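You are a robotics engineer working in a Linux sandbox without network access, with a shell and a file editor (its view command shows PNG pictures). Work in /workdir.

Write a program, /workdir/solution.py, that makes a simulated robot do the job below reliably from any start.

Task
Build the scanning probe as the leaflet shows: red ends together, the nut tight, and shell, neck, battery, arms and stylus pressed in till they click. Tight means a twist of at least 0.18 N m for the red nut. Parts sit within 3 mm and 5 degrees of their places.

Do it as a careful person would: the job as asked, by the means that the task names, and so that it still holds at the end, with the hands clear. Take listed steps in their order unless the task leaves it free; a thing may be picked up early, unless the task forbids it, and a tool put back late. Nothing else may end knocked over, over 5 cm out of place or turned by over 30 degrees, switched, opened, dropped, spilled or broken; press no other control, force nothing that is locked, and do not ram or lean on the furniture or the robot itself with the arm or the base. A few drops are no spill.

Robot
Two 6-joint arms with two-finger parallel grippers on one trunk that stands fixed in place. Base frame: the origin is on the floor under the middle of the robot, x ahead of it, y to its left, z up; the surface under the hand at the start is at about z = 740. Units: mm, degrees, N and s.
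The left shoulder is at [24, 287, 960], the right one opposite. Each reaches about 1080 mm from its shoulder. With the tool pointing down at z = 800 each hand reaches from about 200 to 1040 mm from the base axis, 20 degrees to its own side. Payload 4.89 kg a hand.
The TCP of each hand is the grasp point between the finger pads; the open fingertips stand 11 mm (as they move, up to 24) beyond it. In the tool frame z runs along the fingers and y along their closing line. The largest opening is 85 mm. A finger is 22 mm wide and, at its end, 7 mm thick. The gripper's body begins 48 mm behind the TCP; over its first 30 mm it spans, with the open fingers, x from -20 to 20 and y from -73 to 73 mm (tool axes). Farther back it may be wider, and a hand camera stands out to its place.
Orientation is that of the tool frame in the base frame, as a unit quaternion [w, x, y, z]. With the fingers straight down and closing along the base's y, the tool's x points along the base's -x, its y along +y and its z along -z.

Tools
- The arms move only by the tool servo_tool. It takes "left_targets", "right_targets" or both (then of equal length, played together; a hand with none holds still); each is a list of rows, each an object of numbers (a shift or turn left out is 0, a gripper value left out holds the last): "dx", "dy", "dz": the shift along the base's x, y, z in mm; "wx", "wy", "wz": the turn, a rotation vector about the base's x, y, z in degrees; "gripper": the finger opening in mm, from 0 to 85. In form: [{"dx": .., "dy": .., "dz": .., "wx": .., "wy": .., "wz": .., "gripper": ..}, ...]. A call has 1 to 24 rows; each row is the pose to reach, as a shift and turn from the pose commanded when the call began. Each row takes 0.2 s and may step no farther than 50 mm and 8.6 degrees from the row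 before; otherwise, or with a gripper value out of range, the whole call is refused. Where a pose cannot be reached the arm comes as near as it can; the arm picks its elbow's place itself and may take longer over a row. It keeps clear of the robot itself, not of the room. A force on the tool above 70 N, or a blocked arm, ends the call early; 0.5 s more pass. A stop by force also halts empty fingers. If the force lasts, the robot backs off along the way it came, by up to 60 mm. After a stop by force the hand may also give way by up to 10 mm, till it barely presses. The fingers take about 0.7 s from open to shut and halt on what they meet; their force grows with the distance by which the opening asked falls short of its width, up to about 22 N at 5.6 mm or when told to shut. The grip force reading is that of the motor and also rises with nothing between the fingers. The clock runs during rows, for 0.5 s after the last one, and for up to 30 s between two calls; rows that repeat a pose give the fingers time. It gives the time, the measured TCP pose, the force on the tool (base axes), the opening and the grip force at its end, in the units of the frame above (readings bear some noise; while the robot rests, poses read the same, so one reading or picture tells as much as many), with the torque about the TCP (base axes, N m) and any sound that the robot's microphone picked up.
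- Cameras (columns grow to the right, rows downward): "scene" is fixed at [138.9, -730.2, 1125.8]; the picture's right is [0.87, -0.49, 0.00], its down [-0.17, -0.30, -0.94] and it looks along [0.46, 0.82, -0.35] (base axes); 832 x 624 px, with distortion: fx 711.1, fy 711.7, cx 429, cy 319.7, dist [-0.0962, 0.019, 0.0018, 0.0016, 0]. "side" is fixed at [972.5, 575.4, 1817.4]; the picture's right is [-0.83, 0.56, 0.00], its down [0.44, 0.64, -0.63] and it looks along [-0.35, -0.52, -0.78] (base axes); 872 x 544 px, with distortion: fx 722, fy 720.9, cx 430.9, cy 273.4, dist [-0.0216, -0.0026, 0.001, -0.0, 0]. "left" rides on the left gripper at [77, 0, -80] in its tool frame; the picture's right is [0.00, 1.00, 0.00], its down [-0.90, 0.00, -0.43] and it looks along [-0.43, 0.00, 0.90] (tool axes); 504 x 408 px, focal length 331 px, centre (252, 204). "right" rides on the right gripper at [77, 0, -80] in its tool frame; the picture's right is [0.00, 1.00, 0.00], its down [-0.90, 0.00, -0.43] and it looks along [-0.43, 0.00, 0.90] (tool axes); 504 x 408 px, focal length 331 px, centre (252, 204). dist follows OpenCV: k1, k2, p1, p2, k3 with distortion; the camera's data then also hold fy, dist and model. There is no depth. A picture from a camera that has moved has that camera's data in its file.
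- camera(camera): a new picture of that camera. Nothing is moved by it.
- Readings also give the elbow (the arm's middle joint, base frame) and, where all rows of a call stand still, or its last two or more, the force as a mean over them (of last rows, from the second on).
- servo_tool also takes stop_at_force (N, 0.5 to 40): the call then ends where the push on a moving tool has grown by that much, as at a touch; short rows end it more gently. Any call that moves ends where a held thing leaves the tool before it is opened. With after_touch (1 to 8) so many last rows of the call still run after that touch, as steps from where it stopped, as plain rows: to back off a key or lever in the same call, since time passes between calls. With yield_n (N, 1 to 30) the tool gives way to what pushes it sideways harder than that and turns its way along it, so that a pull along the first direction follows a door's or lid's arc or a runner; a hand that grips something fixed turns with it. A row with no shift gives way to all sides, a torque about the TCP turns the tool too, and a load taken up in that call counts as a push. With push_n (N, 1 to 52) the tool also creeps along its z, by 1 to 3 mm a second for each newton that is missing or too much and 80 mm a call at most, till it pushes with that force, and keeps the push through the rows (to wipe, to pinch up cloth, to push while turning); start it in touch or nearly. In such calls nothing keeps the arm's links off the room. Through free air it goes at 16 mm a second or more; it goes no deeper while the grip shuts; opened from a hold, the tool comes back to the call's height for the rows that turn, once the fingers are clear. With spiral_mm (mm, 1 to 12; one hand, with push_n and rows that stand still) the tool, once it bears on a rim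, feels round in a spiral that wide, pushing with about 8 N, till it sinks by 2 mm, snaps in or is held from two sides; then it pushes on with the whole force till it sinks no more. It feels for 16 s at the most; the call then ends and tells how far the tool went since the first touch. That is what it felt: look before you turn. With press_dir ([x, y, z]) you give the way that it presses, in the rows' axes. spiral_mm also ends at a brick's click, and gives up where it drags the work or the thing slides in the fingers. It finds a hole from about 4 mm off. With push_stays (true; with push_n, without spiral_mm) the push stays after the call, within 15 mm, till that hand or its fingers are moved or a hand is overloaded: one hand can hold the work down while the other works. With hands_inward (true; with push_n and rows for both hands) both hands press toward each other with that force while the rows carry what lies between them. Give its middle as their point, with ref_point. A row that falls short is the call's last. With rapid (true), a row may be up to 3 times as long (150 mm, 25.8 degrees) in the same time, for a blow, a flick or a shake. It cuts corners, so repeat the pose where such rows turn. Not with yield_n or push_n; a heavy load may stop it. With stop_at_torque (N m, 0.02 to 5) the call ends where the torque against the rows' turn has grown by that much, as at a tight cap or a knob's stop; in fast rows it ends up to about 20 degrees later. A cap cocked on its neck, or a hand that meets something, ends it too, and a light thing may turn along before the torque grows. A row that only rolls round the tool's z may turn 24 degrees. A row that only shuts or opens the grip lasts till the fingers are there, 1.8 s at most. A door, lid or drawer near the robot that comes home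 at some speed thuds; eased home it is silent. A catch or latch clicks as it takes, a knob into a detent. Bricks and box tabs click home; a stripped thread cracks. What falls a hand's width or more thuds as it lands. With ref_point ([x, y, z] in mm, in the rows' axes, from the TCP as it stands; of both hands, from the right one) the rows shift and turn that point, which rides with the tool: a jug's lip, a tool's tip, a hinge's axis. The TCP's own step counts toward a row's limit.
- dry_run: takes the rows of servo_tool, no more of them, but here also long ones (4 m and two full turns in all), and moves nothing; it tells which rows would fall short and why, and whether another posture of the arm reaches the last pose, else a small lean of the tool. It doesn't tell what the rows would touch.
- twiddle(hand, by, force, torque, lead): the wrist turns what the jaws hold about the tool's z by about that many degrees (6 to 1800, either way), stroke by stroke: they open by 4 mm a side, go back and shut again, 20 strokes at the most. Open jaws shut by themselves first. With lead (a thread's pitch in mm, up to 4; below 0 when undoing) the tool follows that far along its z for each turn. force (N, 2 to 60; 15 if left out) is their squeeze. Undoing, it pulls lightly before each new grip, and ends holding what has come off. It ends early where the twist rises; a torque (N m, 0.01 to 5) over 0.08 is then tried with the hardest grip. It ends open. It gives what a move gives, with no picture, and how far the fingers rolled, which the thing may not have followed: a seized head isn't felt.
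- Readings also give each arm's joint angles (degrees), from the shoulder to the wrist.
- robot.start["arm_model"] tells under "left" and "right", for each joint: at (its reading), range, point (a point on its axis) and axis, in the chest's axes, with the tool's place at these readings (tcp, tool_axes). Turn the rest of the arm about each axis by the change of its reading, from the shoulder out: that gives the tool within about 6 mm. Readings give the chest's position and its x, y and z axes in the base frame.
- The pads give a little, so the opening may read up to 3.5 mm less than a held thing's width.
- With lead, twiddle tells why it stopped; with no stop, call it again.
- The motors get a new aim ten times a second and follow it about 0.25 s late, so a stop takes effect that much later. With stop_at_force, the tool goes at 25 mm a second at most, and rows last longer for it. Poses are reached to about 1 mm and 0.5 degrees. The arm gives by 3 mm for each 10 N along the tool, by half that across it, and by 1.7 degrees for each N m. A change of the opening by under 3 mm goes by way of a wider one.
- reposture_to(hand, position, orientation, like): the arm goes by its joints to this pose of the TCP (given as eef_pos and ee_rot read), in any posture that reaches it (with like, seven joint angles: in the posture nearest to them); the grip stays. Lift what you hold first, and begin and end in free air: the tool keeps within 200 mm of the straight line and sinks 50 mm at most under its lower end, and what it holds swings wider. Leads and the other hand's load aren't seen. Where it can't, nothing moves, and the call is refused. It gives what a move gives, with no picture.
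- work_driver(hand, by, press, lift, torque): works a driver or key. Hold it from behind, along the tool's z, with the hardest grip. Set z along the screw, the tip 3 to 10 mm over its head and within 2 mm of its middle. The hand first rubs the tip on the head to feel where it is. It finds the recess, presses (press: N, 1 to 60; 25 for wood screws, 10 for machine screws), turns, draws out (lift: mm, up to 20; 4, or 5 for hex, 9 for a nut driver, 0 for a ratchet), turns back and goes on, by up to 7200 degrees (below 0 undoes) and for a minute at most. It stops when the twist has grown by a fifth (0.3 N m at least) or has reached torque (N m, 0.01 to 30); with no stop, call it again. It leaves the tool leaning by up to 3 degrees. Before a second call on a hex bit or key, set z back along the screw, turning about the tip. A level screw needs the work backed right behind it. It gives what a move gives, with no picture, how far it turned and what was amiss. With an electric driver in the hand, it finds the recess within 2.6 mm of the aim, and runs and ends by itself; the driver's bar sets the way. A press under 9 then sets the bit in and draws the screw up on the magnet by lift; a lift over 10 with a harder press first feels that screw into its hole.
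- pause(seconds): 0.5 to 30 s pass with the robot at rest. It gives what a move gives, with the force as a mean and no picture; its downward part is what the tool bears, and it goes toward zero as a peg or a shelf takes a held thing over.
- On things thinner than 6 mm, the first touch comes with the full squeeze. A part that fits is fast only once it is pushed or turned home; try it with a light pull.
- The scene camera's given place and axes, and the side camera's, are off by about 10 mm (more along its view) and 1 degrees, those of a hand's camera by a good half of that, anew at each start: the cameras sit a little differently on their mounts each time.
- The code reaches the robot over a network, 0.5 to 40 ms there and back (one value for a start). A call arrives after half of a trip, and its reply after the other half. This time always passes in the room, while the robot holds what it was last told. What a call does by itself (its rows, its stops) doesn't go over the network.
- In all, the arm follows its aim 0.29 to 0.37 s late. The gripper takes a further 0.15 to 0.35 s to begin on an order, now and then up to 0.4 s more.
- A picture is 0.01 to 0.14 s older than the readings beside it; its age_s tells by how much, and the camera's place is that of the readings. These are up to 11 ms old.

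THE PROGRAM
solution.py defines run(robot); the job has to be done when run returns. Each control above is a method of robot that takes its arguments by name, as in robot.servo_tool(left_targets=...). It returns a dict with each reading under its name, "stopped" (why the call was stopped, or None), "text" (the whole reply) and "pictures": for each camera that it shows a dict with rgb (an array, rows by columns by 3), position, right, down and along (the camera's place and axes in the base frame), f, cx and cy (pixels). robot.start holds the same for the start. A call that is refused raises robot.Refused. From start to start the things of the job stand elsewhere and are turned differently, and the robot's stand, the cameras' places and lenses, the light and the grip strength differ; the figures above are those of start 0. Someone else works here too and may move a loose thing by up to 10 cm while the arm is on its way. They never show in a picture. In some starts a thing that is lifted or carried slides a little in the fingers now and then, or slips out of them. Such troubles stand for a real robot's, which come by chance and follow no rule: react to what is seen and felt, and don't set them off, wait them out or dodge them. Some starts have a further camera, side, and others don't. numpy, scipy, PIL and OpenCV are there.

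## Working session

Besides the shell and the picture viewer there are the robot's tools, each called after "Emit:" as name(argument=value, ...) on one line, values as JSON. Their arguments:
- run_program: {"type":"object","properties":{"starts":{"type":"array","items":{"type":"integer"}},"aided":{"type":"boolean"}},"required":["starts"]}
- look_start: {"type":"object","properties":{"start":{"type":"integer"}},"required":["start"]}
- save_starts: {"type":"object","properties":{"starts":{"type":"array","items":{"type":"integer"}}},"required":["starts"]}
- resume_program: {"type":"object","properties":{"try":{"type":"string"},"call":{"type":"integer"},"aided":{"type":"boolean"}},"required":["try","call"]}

Start 0 reads:
time: 0.0
left_eef_pos: [600.5, 136.9, 994.8]
left_ee_rot: [0.0, 0.0, 1.0, 0.0]
left_ft_force: [-0.2, 0.0, 0.1]
left_ft_torque: [0.02, 0.02, 0.0]
left_width: 85.2
left_gripper_force: 0.1
left_joint angles: [14.9, 17.1, 0.0, 92.2, 109.3, 90.0, 14.9]
left_elbow: [180.5, 380.4, 1367.4]
right_eef_pos: [601.9, -311.6, 1009.0]
right_ee_rot: [0.0, 0.0, 1.0, 0.0]
right_ft_force: [0.9, -0.2, 0.0]
right_ft_torque: [0.0, 0.0, 0.0]
right_width: 85.3
right_gripper_force: 0.0
right_joint angles: [-2.7, 9.0, 0.0, 100.2, 109.2, 90.0, -2.7]
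right_elbow: [125.2, -416.3, 1379.4]
chest position: [0.2, 0.2, 960.1]
chest axes: [[1.0, -0.0004, 0.0], [0.0004, 1.0, 0.0], [0.0, 0.0, 1.0]]
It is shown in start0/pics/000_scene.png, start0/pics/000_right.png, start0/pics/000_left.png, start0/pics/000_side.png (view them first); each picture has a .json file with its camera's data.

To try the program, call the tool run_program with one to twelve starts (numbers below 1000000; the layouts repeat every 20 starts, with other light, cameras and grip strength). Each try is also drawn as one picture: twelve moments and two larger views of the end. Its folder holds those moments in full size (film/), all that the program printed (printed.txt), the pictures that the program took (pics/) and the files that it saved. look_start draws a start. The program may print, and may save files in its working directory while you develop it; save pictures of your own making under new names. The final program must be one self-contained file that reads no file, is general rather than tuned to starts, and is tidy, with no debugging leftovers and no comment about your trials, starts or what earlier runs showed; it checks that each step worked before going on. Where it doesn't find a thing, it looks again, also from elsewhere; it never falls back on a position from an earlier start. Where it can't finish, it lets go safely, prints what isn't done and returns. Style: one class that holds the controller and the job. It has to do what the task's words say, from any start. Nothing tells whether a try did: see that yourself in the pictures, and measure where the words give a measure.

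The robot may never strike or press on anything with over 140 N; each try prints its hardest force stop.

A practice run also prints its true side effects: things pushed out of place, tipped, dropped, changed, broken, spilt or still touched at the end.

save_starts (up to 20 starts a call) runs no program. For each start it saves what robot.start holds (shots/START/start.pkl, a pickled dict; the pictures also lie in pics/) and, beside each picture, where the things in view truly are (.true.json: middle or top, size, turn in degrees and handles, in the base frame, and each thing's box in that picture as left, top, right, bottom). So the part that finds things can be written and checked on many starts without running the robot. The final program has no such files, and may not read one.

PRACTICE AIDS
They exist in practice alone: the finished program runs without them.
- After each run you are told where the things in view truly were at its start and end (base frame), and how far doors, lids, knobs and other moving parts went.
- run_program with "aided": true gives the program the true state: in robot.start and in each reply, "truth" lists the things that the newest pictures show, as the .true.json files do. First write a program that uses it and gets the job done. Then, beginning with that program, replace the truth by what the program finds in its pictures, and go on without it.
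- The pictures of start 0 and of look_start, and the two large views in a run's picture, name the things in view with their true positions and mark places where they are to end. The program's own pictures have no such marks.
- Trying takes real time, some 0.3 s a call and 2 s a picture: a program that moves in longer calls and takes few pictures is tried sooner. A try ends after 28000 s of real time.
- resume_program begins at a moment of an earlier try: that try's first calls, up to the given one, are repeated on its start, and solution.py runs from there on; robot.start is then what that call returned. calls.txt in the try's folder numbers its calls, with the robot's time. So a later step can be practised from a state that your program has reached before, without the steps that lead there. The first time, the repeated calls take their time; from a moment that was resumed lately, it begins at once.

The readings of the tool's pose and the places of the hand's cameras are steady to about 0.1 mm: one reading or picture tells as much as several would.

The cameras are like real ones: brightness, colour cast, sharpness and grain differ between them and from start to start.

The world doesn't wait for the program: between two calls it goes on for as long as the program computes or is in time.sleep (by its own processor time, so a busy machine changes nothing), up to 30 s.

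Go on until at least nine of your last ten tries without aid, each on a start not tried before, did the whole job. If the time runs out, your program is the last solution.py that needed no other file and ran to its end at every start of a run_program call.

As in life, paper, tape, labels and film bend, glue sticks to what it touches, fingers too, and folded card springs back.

```bash
cd /workdir; ls -laR . | head -50; cat start0/pics/*.json; nproc; free -g; python3 -c "import cv2, scipy, numpy; print(cv2.__version__, scipy.__version__, numpy.__version__)"
```

```text
.:
total 16
drwxr-xr-x  4 agent agent 4096 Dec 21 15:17 .
drwxr-xr-x 22 root  root  4096 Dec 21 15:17 ..
drwxr-xr-x  2 agent agent 4096 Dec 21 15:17 pics
drwxr-xr-x  3 agent agent 4096 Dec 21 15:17 start0

./pics:
total 8
drwxr-xr-x 2 agent agent 4096 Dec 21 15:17 .
drwxr-xr-x 4 agent agent 4096 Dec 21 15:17 ..

./start0:
total 12
drwxr-xr-x 3 agent agent 4096 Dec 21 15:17 .
drwxr-xr-x 4 agent agent 4096 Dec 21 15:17 ..
drwxr-xr-x 2 agent agent 4096 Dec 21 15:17 pics

./start0/pics:
total 1740
drwxr-xr-x 2 agent agent   4096 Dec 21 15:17 .
drwxr-xr-x 3 agent agent   4096 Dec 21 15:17 ..
-rw-r--r-- 1 agent agent    193 Jan  1  1970 000_left.json
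-rw-r--r-- 1 agent agent 236853 Jan  1  1970 000_left.png
-rw-r--r-- 1 agent agent    196 Jan  1  1970 000_right.json
-rw-r--r-- 1 agent agent 259539 Jan  1  1970 000_right.png
-rw-r--r-- 1 agent agent    273 Jan  1  1970 000_scene.json
-rw-r--r-- 1 agent agent 613985 Jan  1  1970 000_scene.png
-rw-r--r-- 1 agent agent    271 Jan  1  1970 000_side.json
-rw-r--r-- 1 agent agent 641070 Jan  1  1970 000_side.png
{"position": [523.0, 136.3, 1075.5], "right": [0.0019, 1.0, -0.0005], "down": [0.903, -0.0014, 0.4296], "along": [0.4296, -0.0013, -0.903], "f": 330.9, "cx": 252.0, "cy": 204.0, "age_s": 0.051}{"position": [524.9, -311.4, 1089.4], "right": [0.0018, 1.0, -0.0001], "down": [0.9031, -0.0016, 0.4294], "along": [0.4294, -0.0008, -0.9031], "f": 330.9, "cx": 252.0, "cy": 204.0, "age_s": 0.041}{"position": [138.9, -730.2, 1125.8], "right": [0.872, -0.4895, 0.0], "down": [-0.1712, -0.3049, -0.9369], "along": [0.4587, 0.8169, -0.3496], "f": 711.1, "cx": 429.0, "cy": 319.7, "fy": 711.7, "dist": [-0.0962, 0.019, 0.0018, 0.0016, 0], "model": "radial", "age_s": 0.032}{"position": [972.5, 575.4, 1817.4], "right": [-0.8272, 0.562, 0.0], "down": [0.4363, 0.6422, -0.6302], "along": [-0.3541, -0.5213, -0.7764], "f": 722.0, "cx": 430.9, "cy": 273.4, "fy": 720.9, "dist": [-0.0216, -0.0026, 0.001, -0.0, 0], "model": "radial", "age_s": 0.024}2
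               total        used        free      shared  buff/cache   available
Mem:               3           0           3           0           0           3
Swap:              0           0           0
4.12.0 1.16.1 2.3.5
```

View /workdir/start0/pics/000_scene.png

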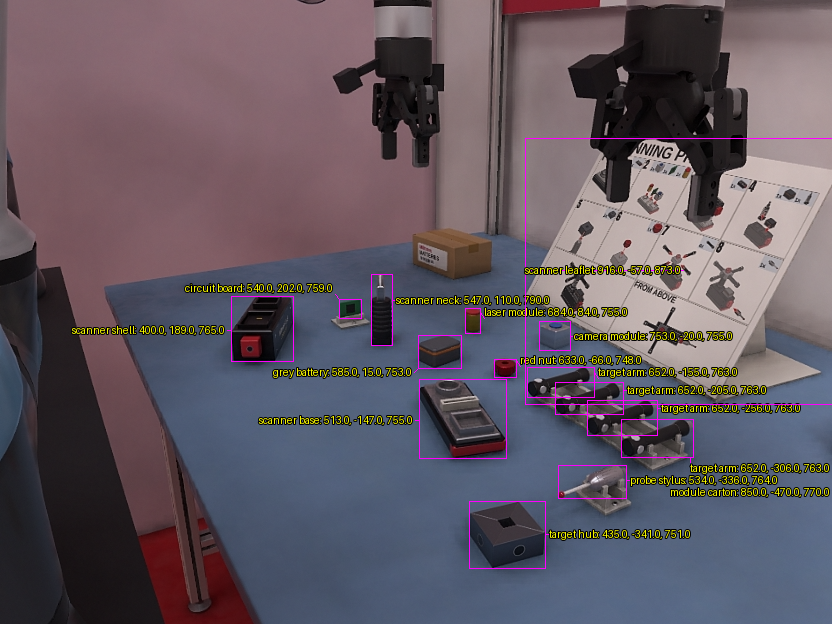

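View /workdir/start0/pics/000_right.png

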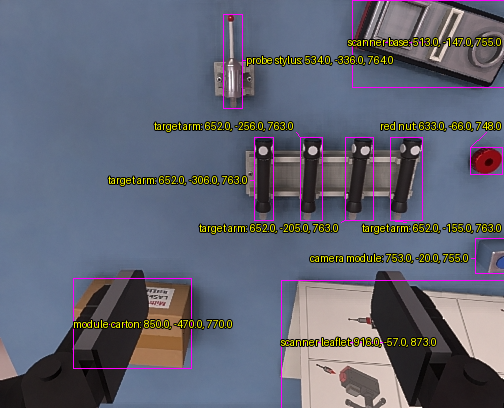

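View /workdir/start0/pics/000_left.png

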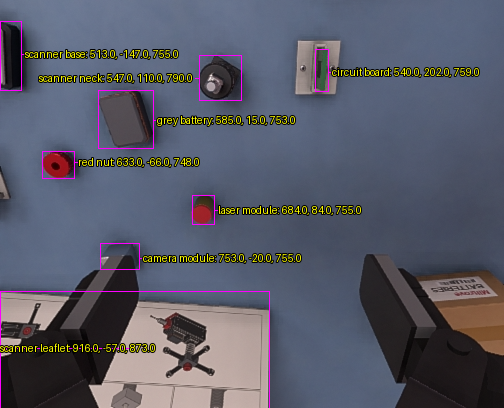

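View /workdir/start0/pics/000_side.png

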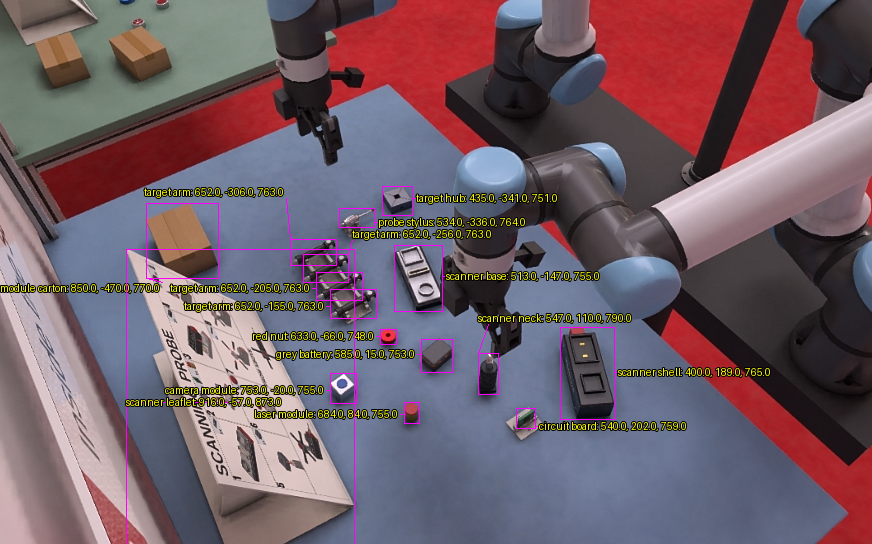

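Emit:
save_starts(starts=[0,1,2,3,4,5,6,7,8,9,10,11,12,13,14,15,16,17,18,19])

```text
shots/0: start.pkl, pics/000_scene.true.json, pics/000_right.true.json, pics/000_left.true.json, pics/000_side.true.json
shots/1: start.pkl, pics/000_scene.true.json, pics/000_right.true.json, pics/000_left.true.json, pics/000_side.true.json
shots/2: start.pkl, pics/000_scene.true.json, pics/000_right.true.json, pics/000_left.true.json, pics/000_side.true.json
shots/3: start.pkl, pics/000_scene.true.json, pics/000_right.true.json, pics/000_left.true.json, pics/000_side.true.json
shots/4: start.pkl, pics/000_scene.true.json, pics/000_right.true.json, pics/000_left.true.json, pics/000_side.true.json
shots/5: start.pkl, pics/000_scene.true.json, pics/000_right.true.json, pics/000_left.true.json, pics/000_side.true.json
shots/6: start.pkl, pics/000_scene.true.json, pics/000_right.true.json, pics/000_left.true.json, pics/000_side.true.json
shots/7: start.pkl, pics/000_scene.true.json, pics/000_right.true.json, pics/000_left.true.json, pics/000_side.true.json
shots/8: start.pkl, pics/000_scene.true.json, pics/000_right.true.json, pics/000_left.true.json, pics/000_side.true.json
shots/9: start.pkl, pics/000_scene.true.json, pics/000_right.true.json, pics/000_left.true.json, pics/000_side.true.json
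shots/10: start.pkl, pics/000_scene.true.json, pics/000_right.true.json, pics/000_left.true.json, pics/000_side.true.json
shots/11: start.pkl, pics/000_scene.true.json, pics/000_right.true.json, pics/000_left.true.json, pics/000_side.true.json
shots/12: start.pkl, pics/000_scene.true.json, pics/000_right.true.json, pics/000_left.true.json, pics/000_side.true.json
shots/13: start.pkl, pics/000_scene.true.json, pics/000_right.true.json, pics/000_left.true.json, pics/000_side.true.json
shots/14: start.pkl, pics/000_scene.true.json, pics/000_right.true.json, pics/000_left.true.json, pics/000_side.true.json
shots/15: start.pkl, pics/000_scene.true.json, pics/000_right.true.json, pics/000_left.true.json, pics/000_side.true.json
shots/16: start.pkl, pics/000_scene.true.json, pics/000_right.true.json, pics/000_left.true.json, pics/000_side.true.json
shots/17: start.pkl, pics/000_scene.true.json, pics/000_right.true.json, pics/000_left.true.json, pics/000_side.true.json
shots/18: start.pkl, pics/000_scene.true.json, pics/000_right.true.json, pics/000_left.true.json, pics/000_side.true.json
shots/19: start.pkl, pics/000_scene.true.json, pics/000_right.true.json, pics/000_left.true.json, pics/000_side.true.json
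```

```bash
cd /workdir; ls -R shots | head -40; cat shots/0/pics/*scene.true.json; pip list 2>/dev/null
```

```text
shots:
0
1
10
11
12
13
14
15
16
17
18
19
2
3
4
5
6
7
8
9

shots/0:
pics
start.pkl

shots/0/pics:
000_left.json
000_left.png
000_left.true.json
000_right.json
000_right.png
000_right.true.json
000_scene.json
000_scene.png
000_scene.true.json
000_side.json
000_side.png
000_side.true.json

{"time_s": 0.0, "things": [{"name": "scanner base", "centre": [513.0, -147.0, 755.0], "size": [140.0, 56.0, 30.0], "yaw": -105.0, "tilt": 0, "foot_top_z": [740.0, 770.0], "box": [419, 379, 506, 458]}, {"name": "laser module", "centre": [684.0, 84.0, 755.0], "size": [22.0, 22.0, 30.0], "yaw": 137.0, "tilt": 0, "foot_top_z": [740.0, 770.0], "box": [465, 308, 480, 333]}, {"name": "camera module", "centre": [753.0, -20.0, 755.0], "size": [30.0, 30.0, 30.0], "yaw": -173.0, "tilt": 0, "foot_top_z": [740.0, 770.0], "box": [539, 321, 570, 350]}, {"name": "circuit board", "centre": [540.0, 202.0, 759.0], "size": [4.0, 34.0, 31.0], "yaw": -90.0, "tilt": 0, "foot_top_z": [744.0, 775.0], "box": [339, 299, 361, 318]}, {"name": "target hub", "centre": [435.0, -341.0, 751.0], "size": [46.0, 46.0, 22.0], "yaw": 171.0, "tilt": 0, "foot_top_z": [740.0, 762.0], "box": [469, 501, 545, 568]}, {"name": "scanner shell", "centre": [400.0, 189.0, 765.0], "size": [156.0, 56.0, 51.0], "yaw": -120.0, "tilt": 0, "foot_top_z": [740.0, 791.0], "box": [231, 296, 293, 361]}, {"name": "scanner neck", "centre": [547.0, 110.0, 790.0], "size": [28.0, 28.0, 100.0], "yaw": 60.0, "tilt": 0, "foot_top_z": [740.0, 840.0], "box": [371, 274, 392, 345]}, {"name": "grey battery", "centre": [585.0, 15.0, 753.0], "size": [48.0, 34.0, 26.0], "yaw": 10.0, "tilt": 0, "foot_top_z": [740.0, 766.0], "box": [418, 335, 461, 368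]}, {"name": "red nut", "centre": [633.0, -66.0, 748.0], "size": [27.0, 27.0, 16.0], "yaw": -150.0, "tilt": 0, "foot_top_z": [740.0, 756.0], "box": [494, 359, 516, 377]}, {"name": "probe stylus", "centre": [534.0, -336.0, 764.0], "size": [16.0, 16.0, 79.0], "yaw": -90.0, "tilt": 90, "foot_top_z": [755.0, 772.0], "box": [558, 465, 626, 498]}, {"name": "target arm", "centre": [652.0, -155.0, 763.0], "size": [18.0, 18.0, 92.0], "yaw": -90.0, "tilt": 90, "foot_top_z": [753.0, 773.0], "box": [527, 367, 594, 397]}, {"name": "target arm", "centre": [652.0, -205.0, 763.0], "size": [18.0, 18.0, 92.0], "yaw": -90.0, "tilt": 90, "foot_top_z": [753.0, 773.0], "box": [555, 382, 623, 414]}, {"name": "target arm", "centre": [652.0, -256.0, 763.0], "size": [18.0, 18.0, 92.0], "yaw": -90.0, "tilt": 90, "foot_top_z": [753.0, 773.0], "box": [587, 400, 657, 435]}, {"name": "target arm", "centre": [652.0, -306.0, 763.0], "size": [18.0, 18.0, 92.0], "yaw": -90.0, "tilt": 90, "foot_top_z": [753.0, 773.0], "box": [621, 419, 693, 457]}, {"name": "module carton", "centre": [850.0, -470.0, 770.0], "size": [130.0, 90.0, 60.0], "yaw": -95.0, "tilt": 0, "foot_top_z": [740.0, 800.0], "box": [833, 394, 873, 476]}, {"name": "scanner leaflet", "centre": [916.0, -57.0, 873.0], "size": [420.0, 193.0, 265.0], "yaw": -95.0, "tilt": 0, "foot_top_z": [740.0, 1005.0], "box": [525, 138, 841, 404]}]}
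```

```bash
cd /workdir; cat > /tmp/a.py <<'E'
import pickle, json, numpy as np
s=pickle.load(open('shots/0/start.pkl','rb'))
for k,v in s.items():
    if k=='pictures':
        for c,p in v.items(): print(c,{a:(b if a!='rgb' else b.shape) for a,b in p.items()})
    else: print(k, repr(v)[:2500])
for i in range(20):
    s=pickle.load(open(f'shots/{i}/start.pkl','rb'))
    print('=====',i, s['left_eef_pos'], s['right_eef_pos'], s['chest position'], list(s['pictures']))
    th={}
    for c in s['pictures']:
        for t in json.load(open(f'shots/{i}/pics/000_{c}.true.json'))['things']:
            th[(t['name'],tuple(t['centre']))]=t
    for k in sorted(th):
        t=th[k]; print('  ',t['name'],t['centre'],t['size'],t['yaw'],t['tilt'],t['foot_top_z'])
E
python3 /tmp/a.py > /tmp/a.txt; head -c 14000 /tmp/a.txt
```

```text
stopped None
text 'time: 0.0\nleft_eef_pos: [600.5, 136.9, 994.8]\nleft_ee_rot: [0.0, 0.0, 1.0, 0.0]\nleft_ft_force: [-0.2, 0.0, 0.1]\nleft_ft_torque: [0.02, 0.02, 0.0]\nleft_width: 85.2\nleft_gripper_force: 0.1\nleft_joint angles: [14.9, 17.1, 0.0, 92.2, 109.3, 90.0, 14.9]\nleft_elbow: [180.5, 380.4, 1367.4]\nright_eef_pos: [601.9, -311.6, 1009.0]\nright_ee_rot: [0.0, 0.0, 1.0, 0.0]\nright_ft_force: [0.9, -0.2, 0.0]\nright_ft_torque: [0.0, 0.0, 0.0]\nright_width: 85.3\nright_gripper_force: 0.0\nright_joint angles: [-2.7, 9.0, 0.0, 100.2, 109.2, 90.0, -2.7]\nright_elbow: [125.2, -416.3, 1379.4]\nchest position: [0.2, 0.2, 960.1]\nchest axes: [[1.0, -0.0004, 0.0], [0.0004, 1.0, 0.0], [0.0, 0.0, 1.0]]'
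time 0.0
left_eef_pos [600.5, 136.9, 994.8]
left_ee_rot [0.0, 0.0, 1.0, 0.0]
left_ft_force [-0.2, 0.0, 0.1]
left_ft_torque [0.02, 0.02, 0.0]
left_width 85.2
left_gripper_force 0.1
left_joint angles [14.9, 17.1, 0.0, 92.2, 109.3, 90.0, 14.9]
left_elbow [180.5, 380.4, 1367.4]
right_eef_pos [601.9, -311.6, 1009.0]
right_ee_rot [0.0, 0.0, 1.0, 0.0]
right_ft_force [0.9, -0.2, 0.0]
right_ft_torque [0.0, 0.0, 0.0]
right_width 85.3
right_gripper_force 0.0
right_joint angles [-2.7, 9.0, 0.0, 100.2, 109.2, 90.0, -2.7]
right_elbow [125.2, -416.3, 1379.4]
chest position [0.2, 0.2, 960.1]
chest axes [[1.0, -0.0004, 0.0], [0.0004, 1.0, 0.0], [0.0, 0.0, 1.0]]
scene {'position': array([ 138.9, -730.2, 1125.8]), 'right': array([ 0.872 , -0.4895,  0.    ]), 'down': array([-0.1712, -0.3049, -0.9369]), 'along': array([ 0.4587,  0.8169, -0.3496]), 'f': 711.1, 'cx': 429.0, 'cy': 319.7, 'fy': 711.7, 'dist': array([-0.0962,  0.019 ,  0.0018,  0.0016,  0.    ]), 'model': 'radial', 'age_s': 0.032, 'rgb': (624, 832, 3)}
right {'position': array([ 524.9, -311.4, 1089.4]), 'right': array([ 1.8e-03,  1.0e+00, -1.0e-04]), 'down': array([ 0.9031, -0.0016,  0.4294]), 'along': array([ 4.294e-01, -8.000e-04, -9.031e-01]), 'f': 330.9, 'cx': 252.0, 'cy': 204.0, 'age_s': 0.041, 'rgb': (408, 504, 3)}
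left {'position': array([ 523. ,  136.3, 1075.5]), 'right': array([ 1.9e-03,  1.0e+00, -5.0e-04]), 'down': array([ 0.903 , -0.0014,  0.4296]), 'along': array([ 0.4296, -0.0013, -0.903 ]), 'f': 330.9, 'cx': 252.0, 'cy': 204.0, 'age_s': 0.051, 'rgb': (408, 504, 3)}
side {'position': array([ 972.5,  575.4, 1817.4]), 'right': array([-0.8272,  0.562 ,  0.    ]), 'down': array([ 0.4363,  0.6422, -0.6302]), 'along': array([-0.3541, -0.5213, -0.7764]), 'f': 722.0, 'cx': 430.9, 'cy': 273.4, 'fy': 720.9, 'dist': array([-0.0216, -0.0026,  0.001 , -0.    ,  0.    ]), 'model': 'radial', 'age_s': 0.024, 'rgb': (544, 872, 3)}
arm_model {'left': {'at': [14.94, 17.1, 0.0, 92.18, 109.28, 89.98, 14.92], 'range': [[-170.0, 170.0], [-95.0, 112.0], [0.0, 0.0], [2.0, 164.0], [-66.0, 273.0], [-170.0, 170.0], [-175.0, 175.0]], 'point': [[60.0, 420.0, 0.0], [24.4, 286.7, 0.0], [24.4, 286.7, 0.0], [178.9, 381.0, 406.2], [536.4, 285.6, 276.8], [503.7, 162.9, 276.8], [600.3, 137.1, 176.8]], 'axis': [[0.0, 0.0, -1.0], [0.2578, 0.9662, 0.0], [0.0, 0.0, 0.0], [0.2578, 0.9662, 0.0], [-0.2578, -0.9662, 0.0], [0.9662, -0.2578, 0.0001], [0.0, 0.0004, 1.0]], 'slides': [False, False, False, False, False, False, False], 'tcp': [600.3, 137.0, 34.8], 'tool_axes': [[-1.0, 0.0004, 0.0], [0.0004, 1.0, -0.0004], [0.0, -0.0004, -1.0]]}, 'right': {'at': [-2.7, 8.96, 0.0, 100.21, 109.17, 90.01, -2.67], 'range': [[-170.0, 170.0], [-95.0, 112.0], [0.0, 0.0], [2.0, 164.0], [-66.0, 273.0], [-170.0, 170.0], [-175.0, 175.0]], 'point': [[60.0, -420.0, 0.0], [66.5, -282.2, 0.0], [66.5, -282.2, 0.0], [126.4, -416.1, 419.8], [496.3, -433.5, 291.1], [502.3, -306.7, 291.1], [602.2, -311.4, 191.1]], 'axis': [[0.0, 0.0, 1.0], [0.047, 0.9989, 0.0], [0.0, 0.0, 0.0], [0.047, 0.9989, 0.0], [-0.047, -0.9989, 0.0], [-0.9989, 0.047, 0.0],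 [0.0, -0.0001, -1.0]], 'slides': [False, False, False, False, False, False, False], 'tcp': [602.2, -311.4, 49.1], 'tool_axes': [[-1.0, 0.0004, 0.0], [0.0004, 1.0, -0.0001], [0.0, -0.0001, -1.0]]}}
===== 0 [600.5, 136.9, 994.8] [601.9, -311.6, 1009.0] [0.2, 0.2, 960.1] ['scene', 'right', 'left', 'side']
   camera module [753.0, -20.0, 755.0] [30.0, 30.0, 30.0] -173.0 0 [740.0, 770.0]
   circuit board [540.0, 202.0, 759.0] [4.0, 34.0, 31.0] -90.0 0 [744.0, 775.0]
   grey battery [585.0, 15.0, 753.0] [48.0, 34.0, 26.0] 10.0 0 [740.0, 766.0]
   laser module [684.0, 84.0, 755.0] [22.0, 22.0, 30.0] 137.0 0 [740.0, 770.0]
   module carton [850.0, -470.0, 770.0] [130.0, 90.0, 60.0] -95.0 0 [740.0, 800.0]
   probe stylus [534.0, -336.0, 764.0] [16.0, 16.0, 79.0] -90.0 90 [755.0, 772.0]
   red nut [633.0, -66.0, 748.0] [27.0, 27.0, 16.0] -150.0 0 [740.0, 756.0]
   scanner base [513.0, -147.0, 755.0] [140.0, 56.0, 30.0] -105.0 0 [740.0, 770.0]
   scanner leaflet [916.0, -57.0, 873.0] [420.0, 193.0, 265.0] -95.0 0 [740.0, 1005.0]
   scanner neck [547.0, 110.0, 790.0] [28.0, 28.0, 100.0] 60.0 0 [740.0, 840.0]
   scanner shell [400.0, 189.0, 765.0] [156.0, 56.0, 51.0] -120.0 0 [740.0, 791.0]
   target arm [652.0, -306.0, 763.0] [18.0, 18.0, 92.0] -90.0 90 [753.0, 773.0]
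   target arm [652.0, -256.0, 763.0] [18.0, 18.0, 92.0] -90.0 90 [753.0, 773.0]
   target arm [652.0, -205.0, 763.0] [18.0, 18.0, 92.0] -90.0 90 [753.0, 773.0]
   target arm [652.0, -155.0, 763.0] [18.0, 18.0, 92.0] -90.0 90 [753.0, 773.0]
   target hub [435.0, -341.0, 751.0] [46.0, 46.0, 22.0] 171.0 0 [740.0, 762.0]
===== 1 [685.8, 265.1, 998.5] [569.9, -229.4, 1074.2] [-0.2, 0.0, 960.0] ['scene', 'right', 'left', 'side']
   battery carton [830.0, 430.0, 770.0] [130.0, 90.0, 60.0] -84.0 0 [740.0, 800.0]
   camera module [502.0, -78.0, 755.0] [30.0, 30.0, 30.0] -62.0 0 [740.0, 770.0]
   circuit board [540.0, 252.0, 759.0] [4.0, 34.0, 31.0] -90.0 0 [744.0, 775.0]
   grey battery [499.0, 187.0, 753.0] [48.0, 34.0, 26.0] -123.0 0 [740.0, 766.0]
   laser module [672.0, 101.0, 755.0] [22.0, 22.0, 30.0] 78.0 0 [740.0, 770.0]
   probe stylus [534.0, -286.0, 764.0] [16.0, 16.0, 79.0] -90.0 90 [755.0, 772.0]
   red nut [729.0, -82.0, 748.0] [27.0, 27.0, 16.0] 90.0 0 [740.0, 756.0]
   scanner base [597.0, 24.0, 755.0] [140.0, 56.0, 30.0] 88.0 0 [740.0, 770.0]
   scanner leaflet [912.0, 30.0, 873.0] [420.0, 193.0, 265.0] -103.0 0 [740.0, 1005.0]
   scanner neck [671.0, -32.0, 790.0] [28.0, 28.0, 100.0] 169.0 0 [740.0, 840.0]
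   scanner shell [665.0, 217.0, 765.0] [156.0, 56.0, 51.0] -138.0 0 [740.0, 791.0]
   target arm [652.0, -256.0, 763.0] [18.0, 18.0, 92.0] -90.0 90 [753.0, 773.0]
   target arm [652.0, -206.0, 763.0] [18.0, 18.0, 92.0] -90.0 90 [753.0, 773.0]
   target arm [652.0, -155.0, 763.0] [18.0, 18.0, 92.0] -90.0 90 [753.0, 773.0]
   target arm [652.0, -105.0, 763.0] [18.0, 18.0, 92.0] -90.0 90 [753.0, 773.0]
   target hub [523.0, 38.0, 751.0] [46.0, 46.0, 22.0] 103.0 0 [740.0, 762.0]
===== 2 [529.4, 184.4, 1048.0] [606.6, -359.8, 985.2] [0.1, 0.2, 960.1] ['scene', 'right', 'left', 'side']
   camera module [606.0, 256.0, 755.0] [30.0, 30.0, 30.0] -177.0 0 [740.0, 770.0]
   circuit board [540.0, 302.0, 759.0] [4.0, 34.0, 31.0] -90.0 0 [744.0, 775.0]
   grey battery [646.0, 367.0, 753.0] [48.0, 34.0, 26.0] -87.0 0 [740.0, 766.0]
   laser module [506.0, 192.0, 755.0] [22.0, 22.0, 30.0] -162.0 0 [740.0, 770.0]
   module carton [850.0, -370.0, 770.0] [130.0, 90.0, 60.0] -95.0 0 [740.0, 800.0]
   probe stylus [534.0, -236.0, 764.0] [16.0, 16.0, 79.0] -90.0 90 [755.0, 772.0]
   red nut [678.0, 75.0, 748.0] [27.0, 27.0, 16.0] -167.0 0 [740.0, 756.0]
   scanner base [483.0, -89.0, 755.0] [140.0, 56.0, 30.0] -6.0 0 [740.0, 770.0]
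   scanner leaflet [844.0, 28.0, 873.0] [420.0, 193.0, 265.0] -100.0 0 [740.0, 1005.0]
   scanner neck [337.0, 89.0, 790.0] [28.0, 28.0, 100.0] -36.0 0 [740.0, 840.0]
   scanner shell [535.0, 56.0, 765.0] [156.0, 56.0, 51.0] -58.0 0 [740.0, 791.0]
   target arm [652.0, -206.0, 763.0] [18.0, 18.0, 92.0] -90.0 90 [753.0, 773.0]
   target arm [652.0, -156.0, 763.0] [18.0, 18.0, 92.0] -90.0 90 [753.0, 773.0]
   target arm [652.0, -104.0, 763.0] [18.0, 18.0, 92.0] -90.0 90 [753.0, 773.0]
   target arm [652.0, -54.0, 763.0] [18.0, 18.0, 92.0] -90.0 90 [753.0, 773.0]
   target hub [454.0, -168.0, 751.0] [46.0, 46.0, 22.0] -11.0 0 [740.0, 762.0]
===== 3 [557.3, 306.5, 1057.3] [526.6, -191.5, 1080.3] [0.0, 0.1, 960.0] ['scene', 'right', 'left', 'side']
   camera module [764.0, 208.0, 755.0] [30.0, 30.0, 30.0] 162.0 0 [740.0, 770.0]
   circuit board [690.0, 352.0, 759.0] [4.0, 34.0, 31.0] -90.0 0 [744.0, 775.0]
   grey battery [537.0, 192.0, 753.0] [48.0, 34.0, 26.0] -155.0 0 [740.0, 766.0]
   laser module [858.0, 95.0, 755.0] [22.0, 22.0, 30.0] -162.0 0 [740.0, 770.0]
   probe stylus [684.0, -186.0, 764.0] [16.0, 16.0, 79.0] -90.0 90 [755.0, 772.0]
   red nut [774.0, 87.0, 748.0] [27.0, 27.0, 16.0] -30.0 0 [740.0, 756.0]
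   scanner base [589.0, -49.0, 755.0] [140.0, 56.0, 30.0] -103.0 0 [740.0, 770.0]
   scanner neck [902.0, 206.0, 790.0] [28.0, 28.0, 100.0] 75.0 0 [740.0, 840.0]
   scanner shell [827.0, 376.0, 765.0] [156.0, 56.0, 51.0] 98.0 0 [740.0, 791.0]
   target arm [802.0, -156.0, 763.0] [18.0, 18.0, 92.0] -90.0 90 [753.0, 773.0]
   target arm [802.0, -106.0, 763.0] [18.0, 18.0, 92.0] -90.0 90 [753.0, 773.0]
   target arm [802.0, -54.0, 763.0] [18.0, 18.0, 92.0] -90.0 90 [753.0, 773.0]
   target arm [802.0, -4.0, 763.0] [18.0, 18.0, 92.0] -90.0 90 [753.0, 773.0]
   target hub [686.0, 137.0, 751.0] [46.0, 46.0, 22.0] -49.0 0 [740.0, 762.0]
===== 4 [547.0, 122.5, 1023.0] [646.4, -364.9, 1057.1] [0.0, -0.1, 960.2] ['scene', 'right', 'left', 'side']
   camera module [453.0, -116.0, 755.0] [30.0, 30.0, 30.0] -98.0 0 [740.0, 770.0]
   circuit board [540.0, 152.0, 759.0] [4.0, 34.0, 31.0] -90.0 0 [744.0, 775.0]
   grey battery [425.0, 112.0, 753.0] [48.0, 34.0, 26.0] -95.0 0 [740.0, 766.0]
   laser module [681.0, -18.0, 755.0] [22.0, 22.0, 30.0] 52.0 0 [740.0, 770.0]
   module carton [850.0, -520.0, 770.0] [130.0, 90.0, 60.0] -95.0 0 [740.0, 800.0]
   probe stylus [534.0, -386.0, 764.0] [16.0, 16.0, 79.0] -90.0 90 [755.0, 772.0]
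   red nut [414.0, -28.0, 748.0] [27.0, 27.0, 16.0] -35.0 0 [740.0, 756.0]
   scanner base [599.0, -40.0, 755.0] [140.0, 56.0, 30.0] 74.0 0 [740.0, 770.0]
   scanner leaflet [901.0, 7.0, 873.0] [420.0, 193.0, 265.0] -98.0 0 [740.0, 1005.0]
   scanner neck [730.0, 34.0, 790.0] [28.0, 28.0, 100.0] -154.0 0 [740.0, 840.0]
   scanner shell [663.0, 190.0, 765.0] [156.0, 56.0, 51.0] 151.0 0 [740.0, 791.0]
   target arm [652.0, -356.0, 763.0] [18.0, 18.0, 92.0] -90.0 90 [753.0, 773.0]
   target arm [652.0, -306.0, 763.0] [18.0, 18.0, 92.0] -90.0 90 [753.0, 773.0]
   target arm [652.0, -255.0, 763.0] [18.0, 18.0, 92.0] -90.0 90 [753.0, 773.0]
   target arm [652.0, -205.0, 763.0] [18.0, 18.0, 92.0] -90.0 90 [753.0, 773.0]
   target hub [540.0, -282.0, 751.0] [46.0, 46.0, 22.0] -53.0 0 [740.0, 762.0]
===== 5 [578.0, 241.9, 1049.9] [556.2, -221.0, 1085.8] [0.0, 0.2, 959.9] ['scene', 'right', 'left', 'side']
   battery carton [830.0, 480.0, 770.0] [130.0, 90.0, 60.0] -84.0 0 [740.0, 800.0]
   camera module [354.0, 213.0, 755.0] [30.0, 30.0, 30.0] -80.0 0 [740.0, 770.0]
   circuit board [540.0, 302.0, 759.0] [4.0, 34.0, 31.0] -90.0 0 [744.0, 775.0]
   grey battery [643.0, 119.0, 753.0] [48.0, 34.0, 26.0] -107.0 0 [740.0, 766.0]
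   laser module [559.0, 59.0, 755.0] [22.0, 22.0, 30.0] -174.0 0 [740.0, 770.0]
   probe stylus [534.0, -236.0, 764.0] [16.0, 16.0, 79.0] -90.0 90 [755.0, 772.0]
   red nut [739.0, 134.0, 748.0] [27.0, 27.0, 16.0] 129.0 0 [740.0, 756.0]
   scanner base [458.0, 180.0, 755.0] [140.0, 56.0, 30.0] -61.0 0 [740.0, 770.0]
   scanner leaflet [878.0, -56.0, 873.0] [420.0, 193.0, 265.0] -91.0 0 [740.0, 1005.0]
   scanner neck [652.0, -316.0, 790.0] [28.0, 28.0, 100.0] -132.0 0 [740.0, 840.0]
   scanner shell [716.0, 296.0, 765.0] [156.0, 56.0, 51.0] 15.0 0 [740.0, 791.0]
   target arm [652.0, -206.0, 763.0] [18.0, 18.0, 92.0] -90.0 90 [753.0, 773.0]
   target arm [652.0, -156.0, 763.0] [18.0, 18.0, 92.0] -90.0 90 [753.0, 773.0]
   target arm [652.0, -105.0, 763.0] [18.0, 18.0, 92.0] -90.0 90 [753.0, 773.0]
   target arm [652.0, -55.0, 763.0] [18.0, 18.0, 92.0] -90.0 90 [753.0, 773.0]
   target hub [558.0, -70.0, 751.0] [46.0, 46.0, 22.0] 102.0 0 [740.0, 762.0]
===== 6 [700.9, 312.6, 1047.5] [615.7, -193.3, 1001.2] [-0.1, 0.1, 960.0] ['scene', 'right', 'left', 'side']
   battery carton [980.0, 480.0, 770.0] [130.0, 90.0, 60.0] -84.0 0 [740.0, 800.0]
   camera module [810.0, 345.0, 755.0] [30.0, 30.0, 30.0] -15.0 0 [740.0, 770.0]
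   circuit board [690.0, 302.0, 759.0] [4.0, 34.0, 31.0] -90.0 0 [744.0, 775.0]
   grey battery [743.0, 173.0, 753.0] [48.0, 34.0, 26.0] -66.0 0 [740.0, 766.0]
   laser module [708.0, 91.0, 755.0] [22.0, 22.0, 30.0] 152.0 0 [740.0, 770.0]
   probe stylus [684.0, -236.0, 764.0] [16.0, 16.0, 79.0] -90.0 90 [755.0, 772.0]
   red nut [564.0, -6.0, 748.0] [27.0, 27.0, 16.0] -106.0 0 [740.0, 756.0]
   scanner base [803.0, 263.0, 755.0] [140.0, 56.0, 30.0] -3.0 0 [740.0, 770.0]
   scanner neck [653.0, -48.0, 790.0] [28.0, 28.0, 100.0] -96.0 0 [740.0, 840.0]
   scanner shell [546.0, 118.0, 765.0] [156.0, 56.0, 51.0] 57.0 0 [740.0, 791.0]
   target arm [802.0, -206.0, 763.0] [18.0, 18.0, 92.0] -90.0 90 [753.0, 773.0]
   target arm [802.0, -156.0, 763.0] [18.0, 18.0, 92.0] -90.0 90 [753.0, 773.0]
   target arm [802.0, -105.0, 763.0] [18.0, 18.0, 92.0] -90.0 90 [753.0, 773.0]
   target arm [802.0, -55.0, 763.0] [18.0, 18.0, 92.0] -90.0 90 [753.0, 773.0]
   target hub [676.0, -324.0, 751.0] [46.0, 46.0, 22.0] -8.0 0 [740.0, 762.0]
===== 7 [643.9, 60.5, 1015.1] [571.2, -346.4, 1067.5] [-0.3, -0.0, 960.0] ['scene', 'right', 'left', 'side']
   battery carton [830.0, 330.0, 770.0] [130.0, 90.0, 60.0] -84.0 0 [740.0, 800.0]
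   camera module [469.0, 192.0, 755.0] [30.0, 30.0, 30.0] 68.0 0 [740.0, 770.0]
   circuit board [540.0, 152.0, 759.0] [4.0, 34.0, 31.0] -90.0 0 [744.0, 775.0]
   grey battery [728.0, -18.0, 753.0] [48.0, 34.0, 26.0] -170.0 0 [740.0, 766.0]
   laser module [610.0, -140.0, 755.0] [22.0, 22.0, 30.0]
```

```bash
cd /workdir; cat > /tmp/a.py <<'E'
import pickle, json, numpy as np
from PIL import Image, ImageDraw
import cv2
im=Image.new('RGB',(1800,1500),'white'); d=ImageDraw.Draw(im)
for i in range(20):
    s=pickle.load(open(f'shots/{i}/start.pkl','rb'))
    th={}
    for c in s['pictures']:
        for t in json.load(open(f'shots/{i}/pics/000_{c}.true.json'))['things']:
            th[(t['name'],tuple(t['centre']))]=t
    ox,oy=(i%4)*450,(i//4)*300
    def P(x,y): return (ox+225-y*0.37, oy+300-(x-280)*0.37)
    d.rectangle([ox,oy,ox+449,oy+299],outline='black'); d.text((ox+4,oy+4),str(i)+' '+str(len(s['pictures'])),fill='red')
    col={'scanner base':'gray','scanner shell':'black','laser module':'orange','camera module':'blue','circuit board':'green','target hub':'purple','scanner neck':'brown','grey battery':'cyan','red nut':'red'}
    for t in th.values():
        a=np.radians(t['yaw']); sx,sy=t['size'][0]/2,t['size'][1]/2
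        if t['tilt']>45: sy=t['size'][2]/2
        c=t['centre']
        pts=[P(c[0]+u*sx*np.cos(a)-v*sy*np.sin(a),c[1]+u*sx*np.sin(a)+v*sy*np.cos(a)) for u,v in((1,1),(1,-1),(-1,-1),(-1,1))]
        d.polygon(pts,fill=col.get(t['name']),outline='black')
        if t['name'] in('scanner base','scanner shell'): d.line([pts[0],pts[1]],fill='red',width=3)
    p=P(500,0); d.line([p[0]-4,p[1],p[0]+4,p[1]],fill='red'); d.line([p[0],p[1]-4,p[0],p[1]+4],fill='red')
    print(i,[ (k[0],k[1][:2]) for k in th if 'circuit' in k[0] or 'leaf' in k[0]], set(t['foot_top_z'][0] for t in th.values()), len(th), np.round(s['pictures']['scene']['position']), s['pictures']['scene']['f'], s['pictures']['left']['f'],s['pictures']['left']['rgb'].shape)
im.save('/tmp/lay.png')
E
python3 /tmp/a.py
```

```text
0 [('circuit board', (540.0, 202.0)), ('scanner leaflet', (916.0, -57.0))] {744.0, 753.0, 755.0, 740.0} 16 [ 139. -730. 1126.] 711.1 330.9 (408, 504, 3)
1 [('circuit board', (540.0, 252.0)), ('scanner leaflet', (912.0, 30.0))] {744.0, 753.0, 755.0, 740.0} 16 [  70. -665. 1058.] 785.3 330.9 (408, 504, 3)
2 [('circuit board', (540.0, 302.0)), ('scanner leaflet', (844.0, 28.0))] {744.0, 753.0, 755.0, 740.0} 16 [ 110. -802. 1124.] 785.3 330.9 (408, 504, 3)
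3 [('circuit board', (690.0, 352.0))] {744.0, 753.0, 755.0, 740.0} 14 [ 349.  804. 1359.] 711.8 330.9 (408, 504, 3)
4 [('circuit board', (540.0, 152.0)), ('scanner leaflet', (901.0, 7.0))] {744.0, 753.0, 755.0, 740.0} 16 [ 202. -713. 1319.] 710.8 330.9 (408, 504, 3)
5 [('circuit board', (540.0, 302.0)), ('scanner leaflet', (878.0, -56.0))] {744.0, 753.0, 755.0, 740.0} 16 [ 210. -646. 1482.] 785.3 330.9 (408, 504, 3)
6 [('circuit board', (690.0, 302.0))] {744.0, 753.0, 755.0, 740.0} 15 [1091. -580. 1383.] 712.7 330.9 (408, 504, 3)
7 [('circuit board', (540.0, 152.0)), ('scanner leaflet', (895.0, -38.0))] {744.0, 753.0, 755.0, 740.0} 16 [ 358. -725. 1410.] 758.7 330.9 (408, 504, 3)
8 [('circuit board', (540.0, 252.0)), ('scanner leaflet', (917.0, 23.0))] {744.0, 753.0, 755.0, 740.0} 16 [ 196. -672. 1401.] 695.1 330.9 (408, 504, 3)
9 [('circuit board', (490.0, 202.0)), ('scanner leaflet', (849.0, -98.0))] {744.0, 753.0, 755.0, 740.0} 16 [ 206. -723. 1352.] 729.5 330.9 (408, 504, 3)
10 [('circuit board', (540.0, 252.0)), ('scanner leaflet', (909.0, 25.0))] {744.0, 753.0, 755.0, 740.0} 16 [ 159. -601. 1460.] 785.3 330.9 (408, 504, 3)
11 [('circuit board', (540.0, 252.0))] {744.0, 753.0, 755.0, 740.0} 16 [ 938.  383. 1604.] 550.0 330.9 (408, 504, 3)
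12 [('circuit board', (590.0, 352.0))] {744.0, 753.0, 755.0, 740.0} 16 [ 881. -580. 1329.] 731.1 330.9 (408, 504, 3)
13 [('circuit board', (640.0, 202.0))] {744.0, 753.0, 755.0, 740.0} 14 [ 369. -728. 1352.] 757.1 330.9 (408, 504, 3)
14 [('circuit board', (640.0, 152.0))] {744.0, 753.0, 755.0, 740.0} 14 [   28. -1022.  1588.] 785.3 330.9 (408, 504, 3)
15 [('circuit board', (590.0, 302.0))] {744.0, 753.0, 755.0, 740.0} 15 [ 129. -596. 1190.] 671.7 330.9 (408, 504, 3)
16 [('circuit board', (590.0, 302.0)), ('scanner leaflet', (933.0, 79.0))] {744.0, 753.0, 755.0, 740.0} 16 [ 928. -362. 1638.] 668.7 330.9 (408, 504, 3)
17 [('circuit board', (640.0, 302.0))] {744.0, 753.0, 755.0, 740.0} 14 [ 325. -574. 1350.] 691.6 330.9 (408, 504, 3)
18 [('circuit board', (490.0, 152.0)), ('scanner leaflet', (842.0, -134.0))] {744.0, 753.0, 755.0, 740.0} 16 [ 799. -981. 1716.] 785.3 330.9 (408, 504, 3)
19 [('circuit board', (540.0, 352.0)), ('scanner leaflet', (880.0, 81.0))] {744.0, 753.0, 755.0, 740.0} 16 [ 839. -428. 1484.] 664.6 330.9 (408, 504, 3)
```

View /tmp/lay.png

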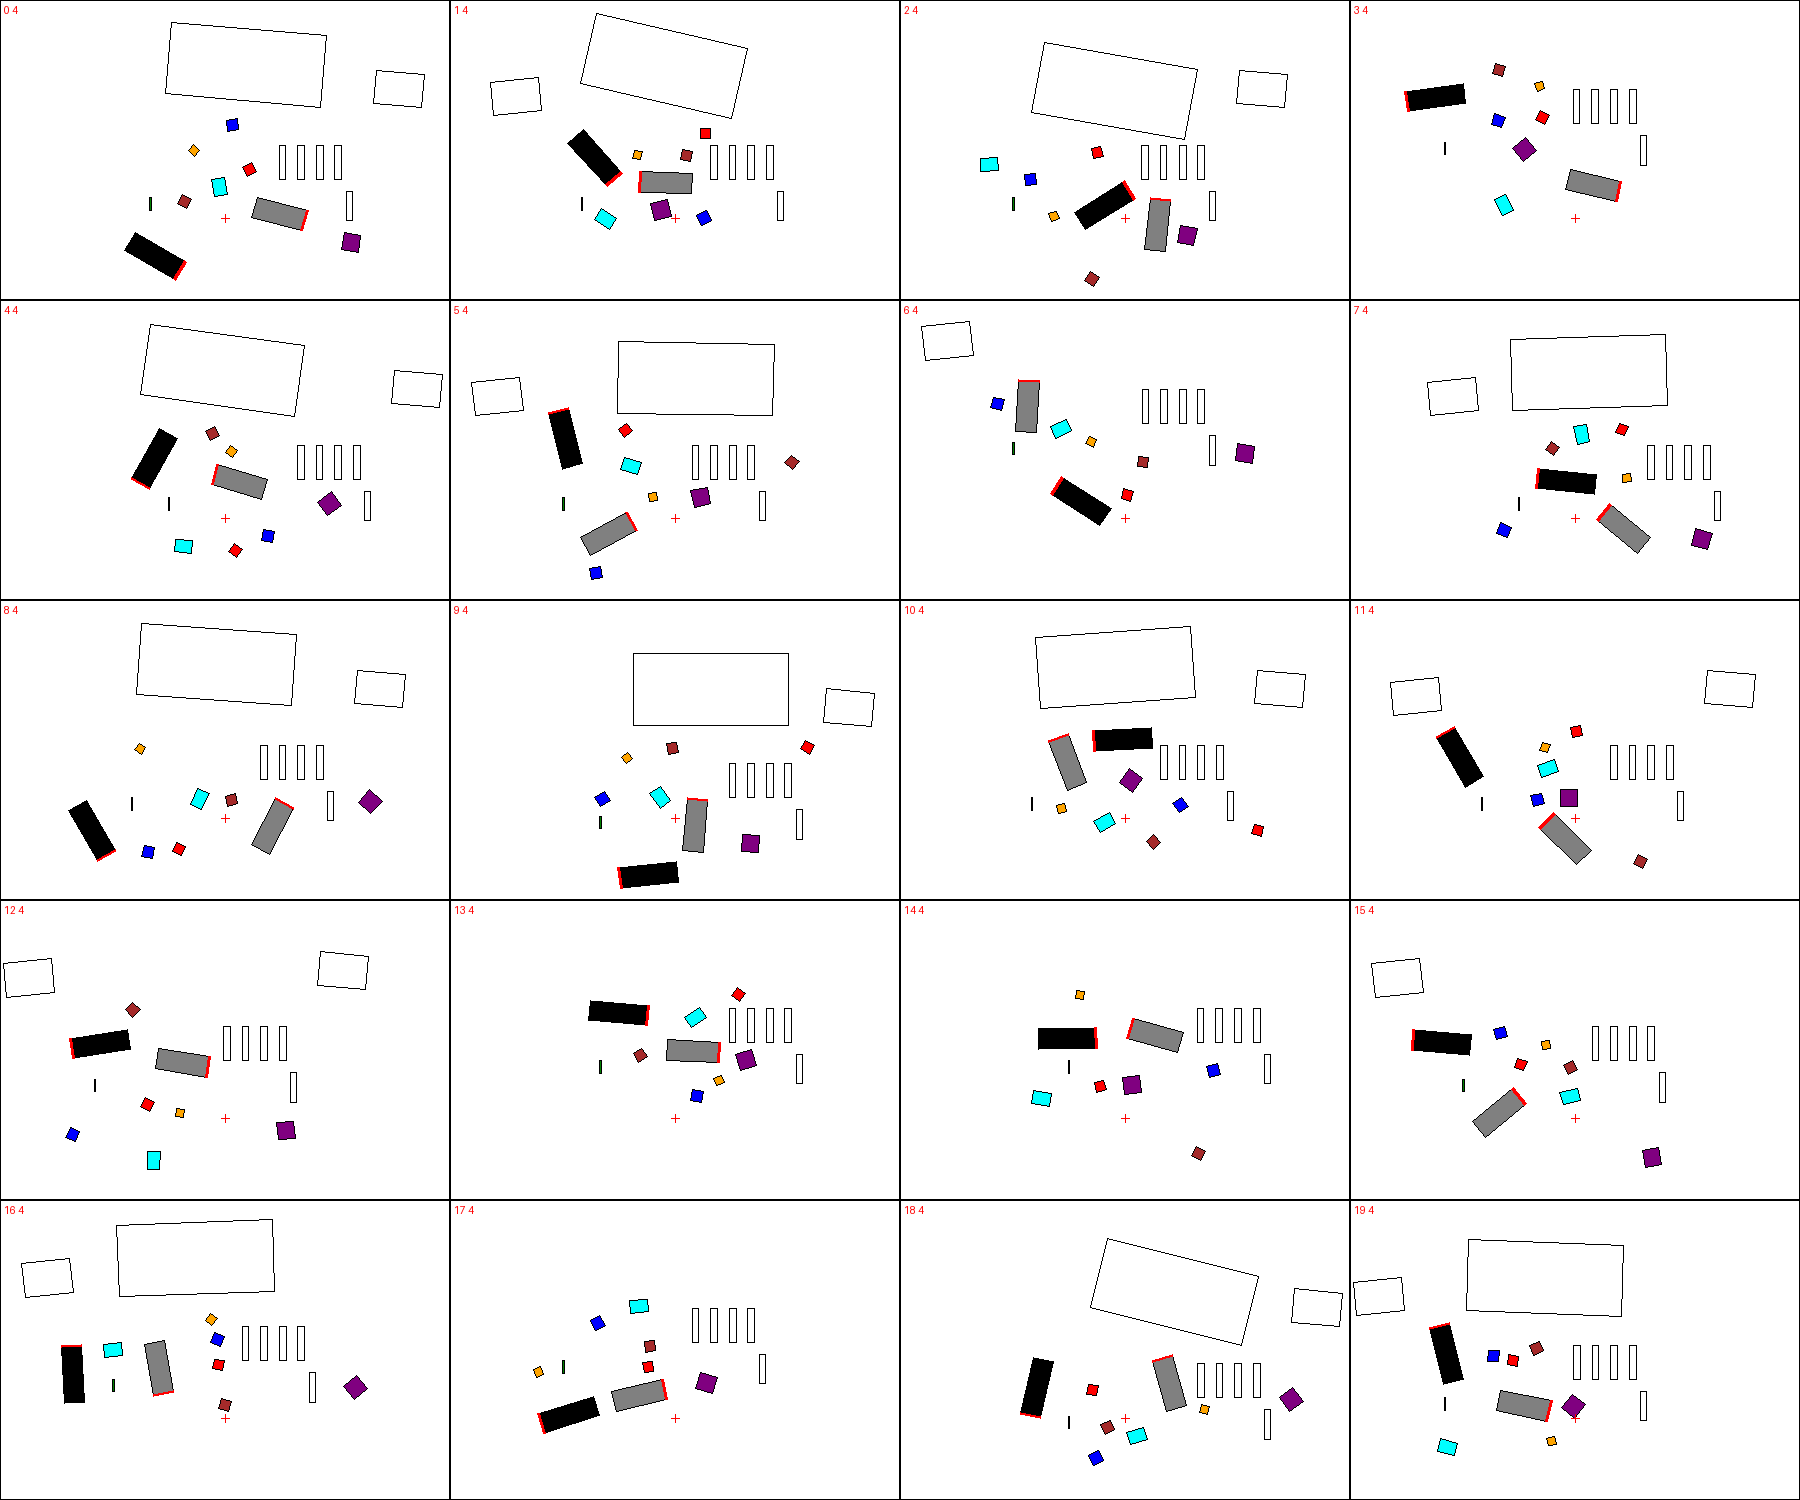

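```bash
cd /workdir; cat > /tmp/a.py <<'E'
import pickle, json, numpy as np
from PIL import Image, ImageDraw
for cam,(w,h),nc in (('scene',(480,360),4),('left',(400,324),5),('right',(400,324),5)):
    im=Image.new('RGB',(w*nc,h*(20//nc)),'white'); d=ImageDraw.Draw(im)
    for i in range(20):
        s=pickle.load(open(f'shots/{i}/start.pkl','rb'))
        im.paste(Image.fromarray(s['pictures'][cam]['rgb']).resize((w,h),Image.LANCZOS),((i%nc)*w,(i//nc)*h)); d.text(((i%nc)*w+3,(i//nc)*h+3),str(i),fill='yellow')
    im.save(f'/tmp/m_{cam}.png')
names=set()
for i in range(20):
    for c in ('scene','left','right','side'):
        for t in json.load(open(f'shots/{i}/pics/000_{c}.true.json'))['things']: names.add((t['name'],tuple(t['size'])))
print(sorted(names))
E
python3 /tmp/a.py
```

```text
[('battery carton', (130.0, 90.0, 60.0)), ('camera module', (30.0, 30.0, 30.0)), ('circuit board', (4.0, 34.0, 31.0)), ('grey battery', (48.0, 34.0, 26.0)), ('laser module', (22.0, 22.0, 30.0)), ('module carton', (130.0, 90.0, 60.0)), ('probe stylus', (16.0, 16.0, 79.0)), ('red nut', (27.0, 27.0, 16.0)), ('scanner base', (140.0, 56.0, 30.0)), ('scanner leaflet', (420.0, 193.0, 265.0)), ('scanner neck', (28.0, 28.0, 100.0)), ('scanner shell', (156.0, 56.0, 51.0)), ('target arm', (18.0, 18.0, 92.0)), ('target hub', (46.0, 46.0, 22.0))]
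```

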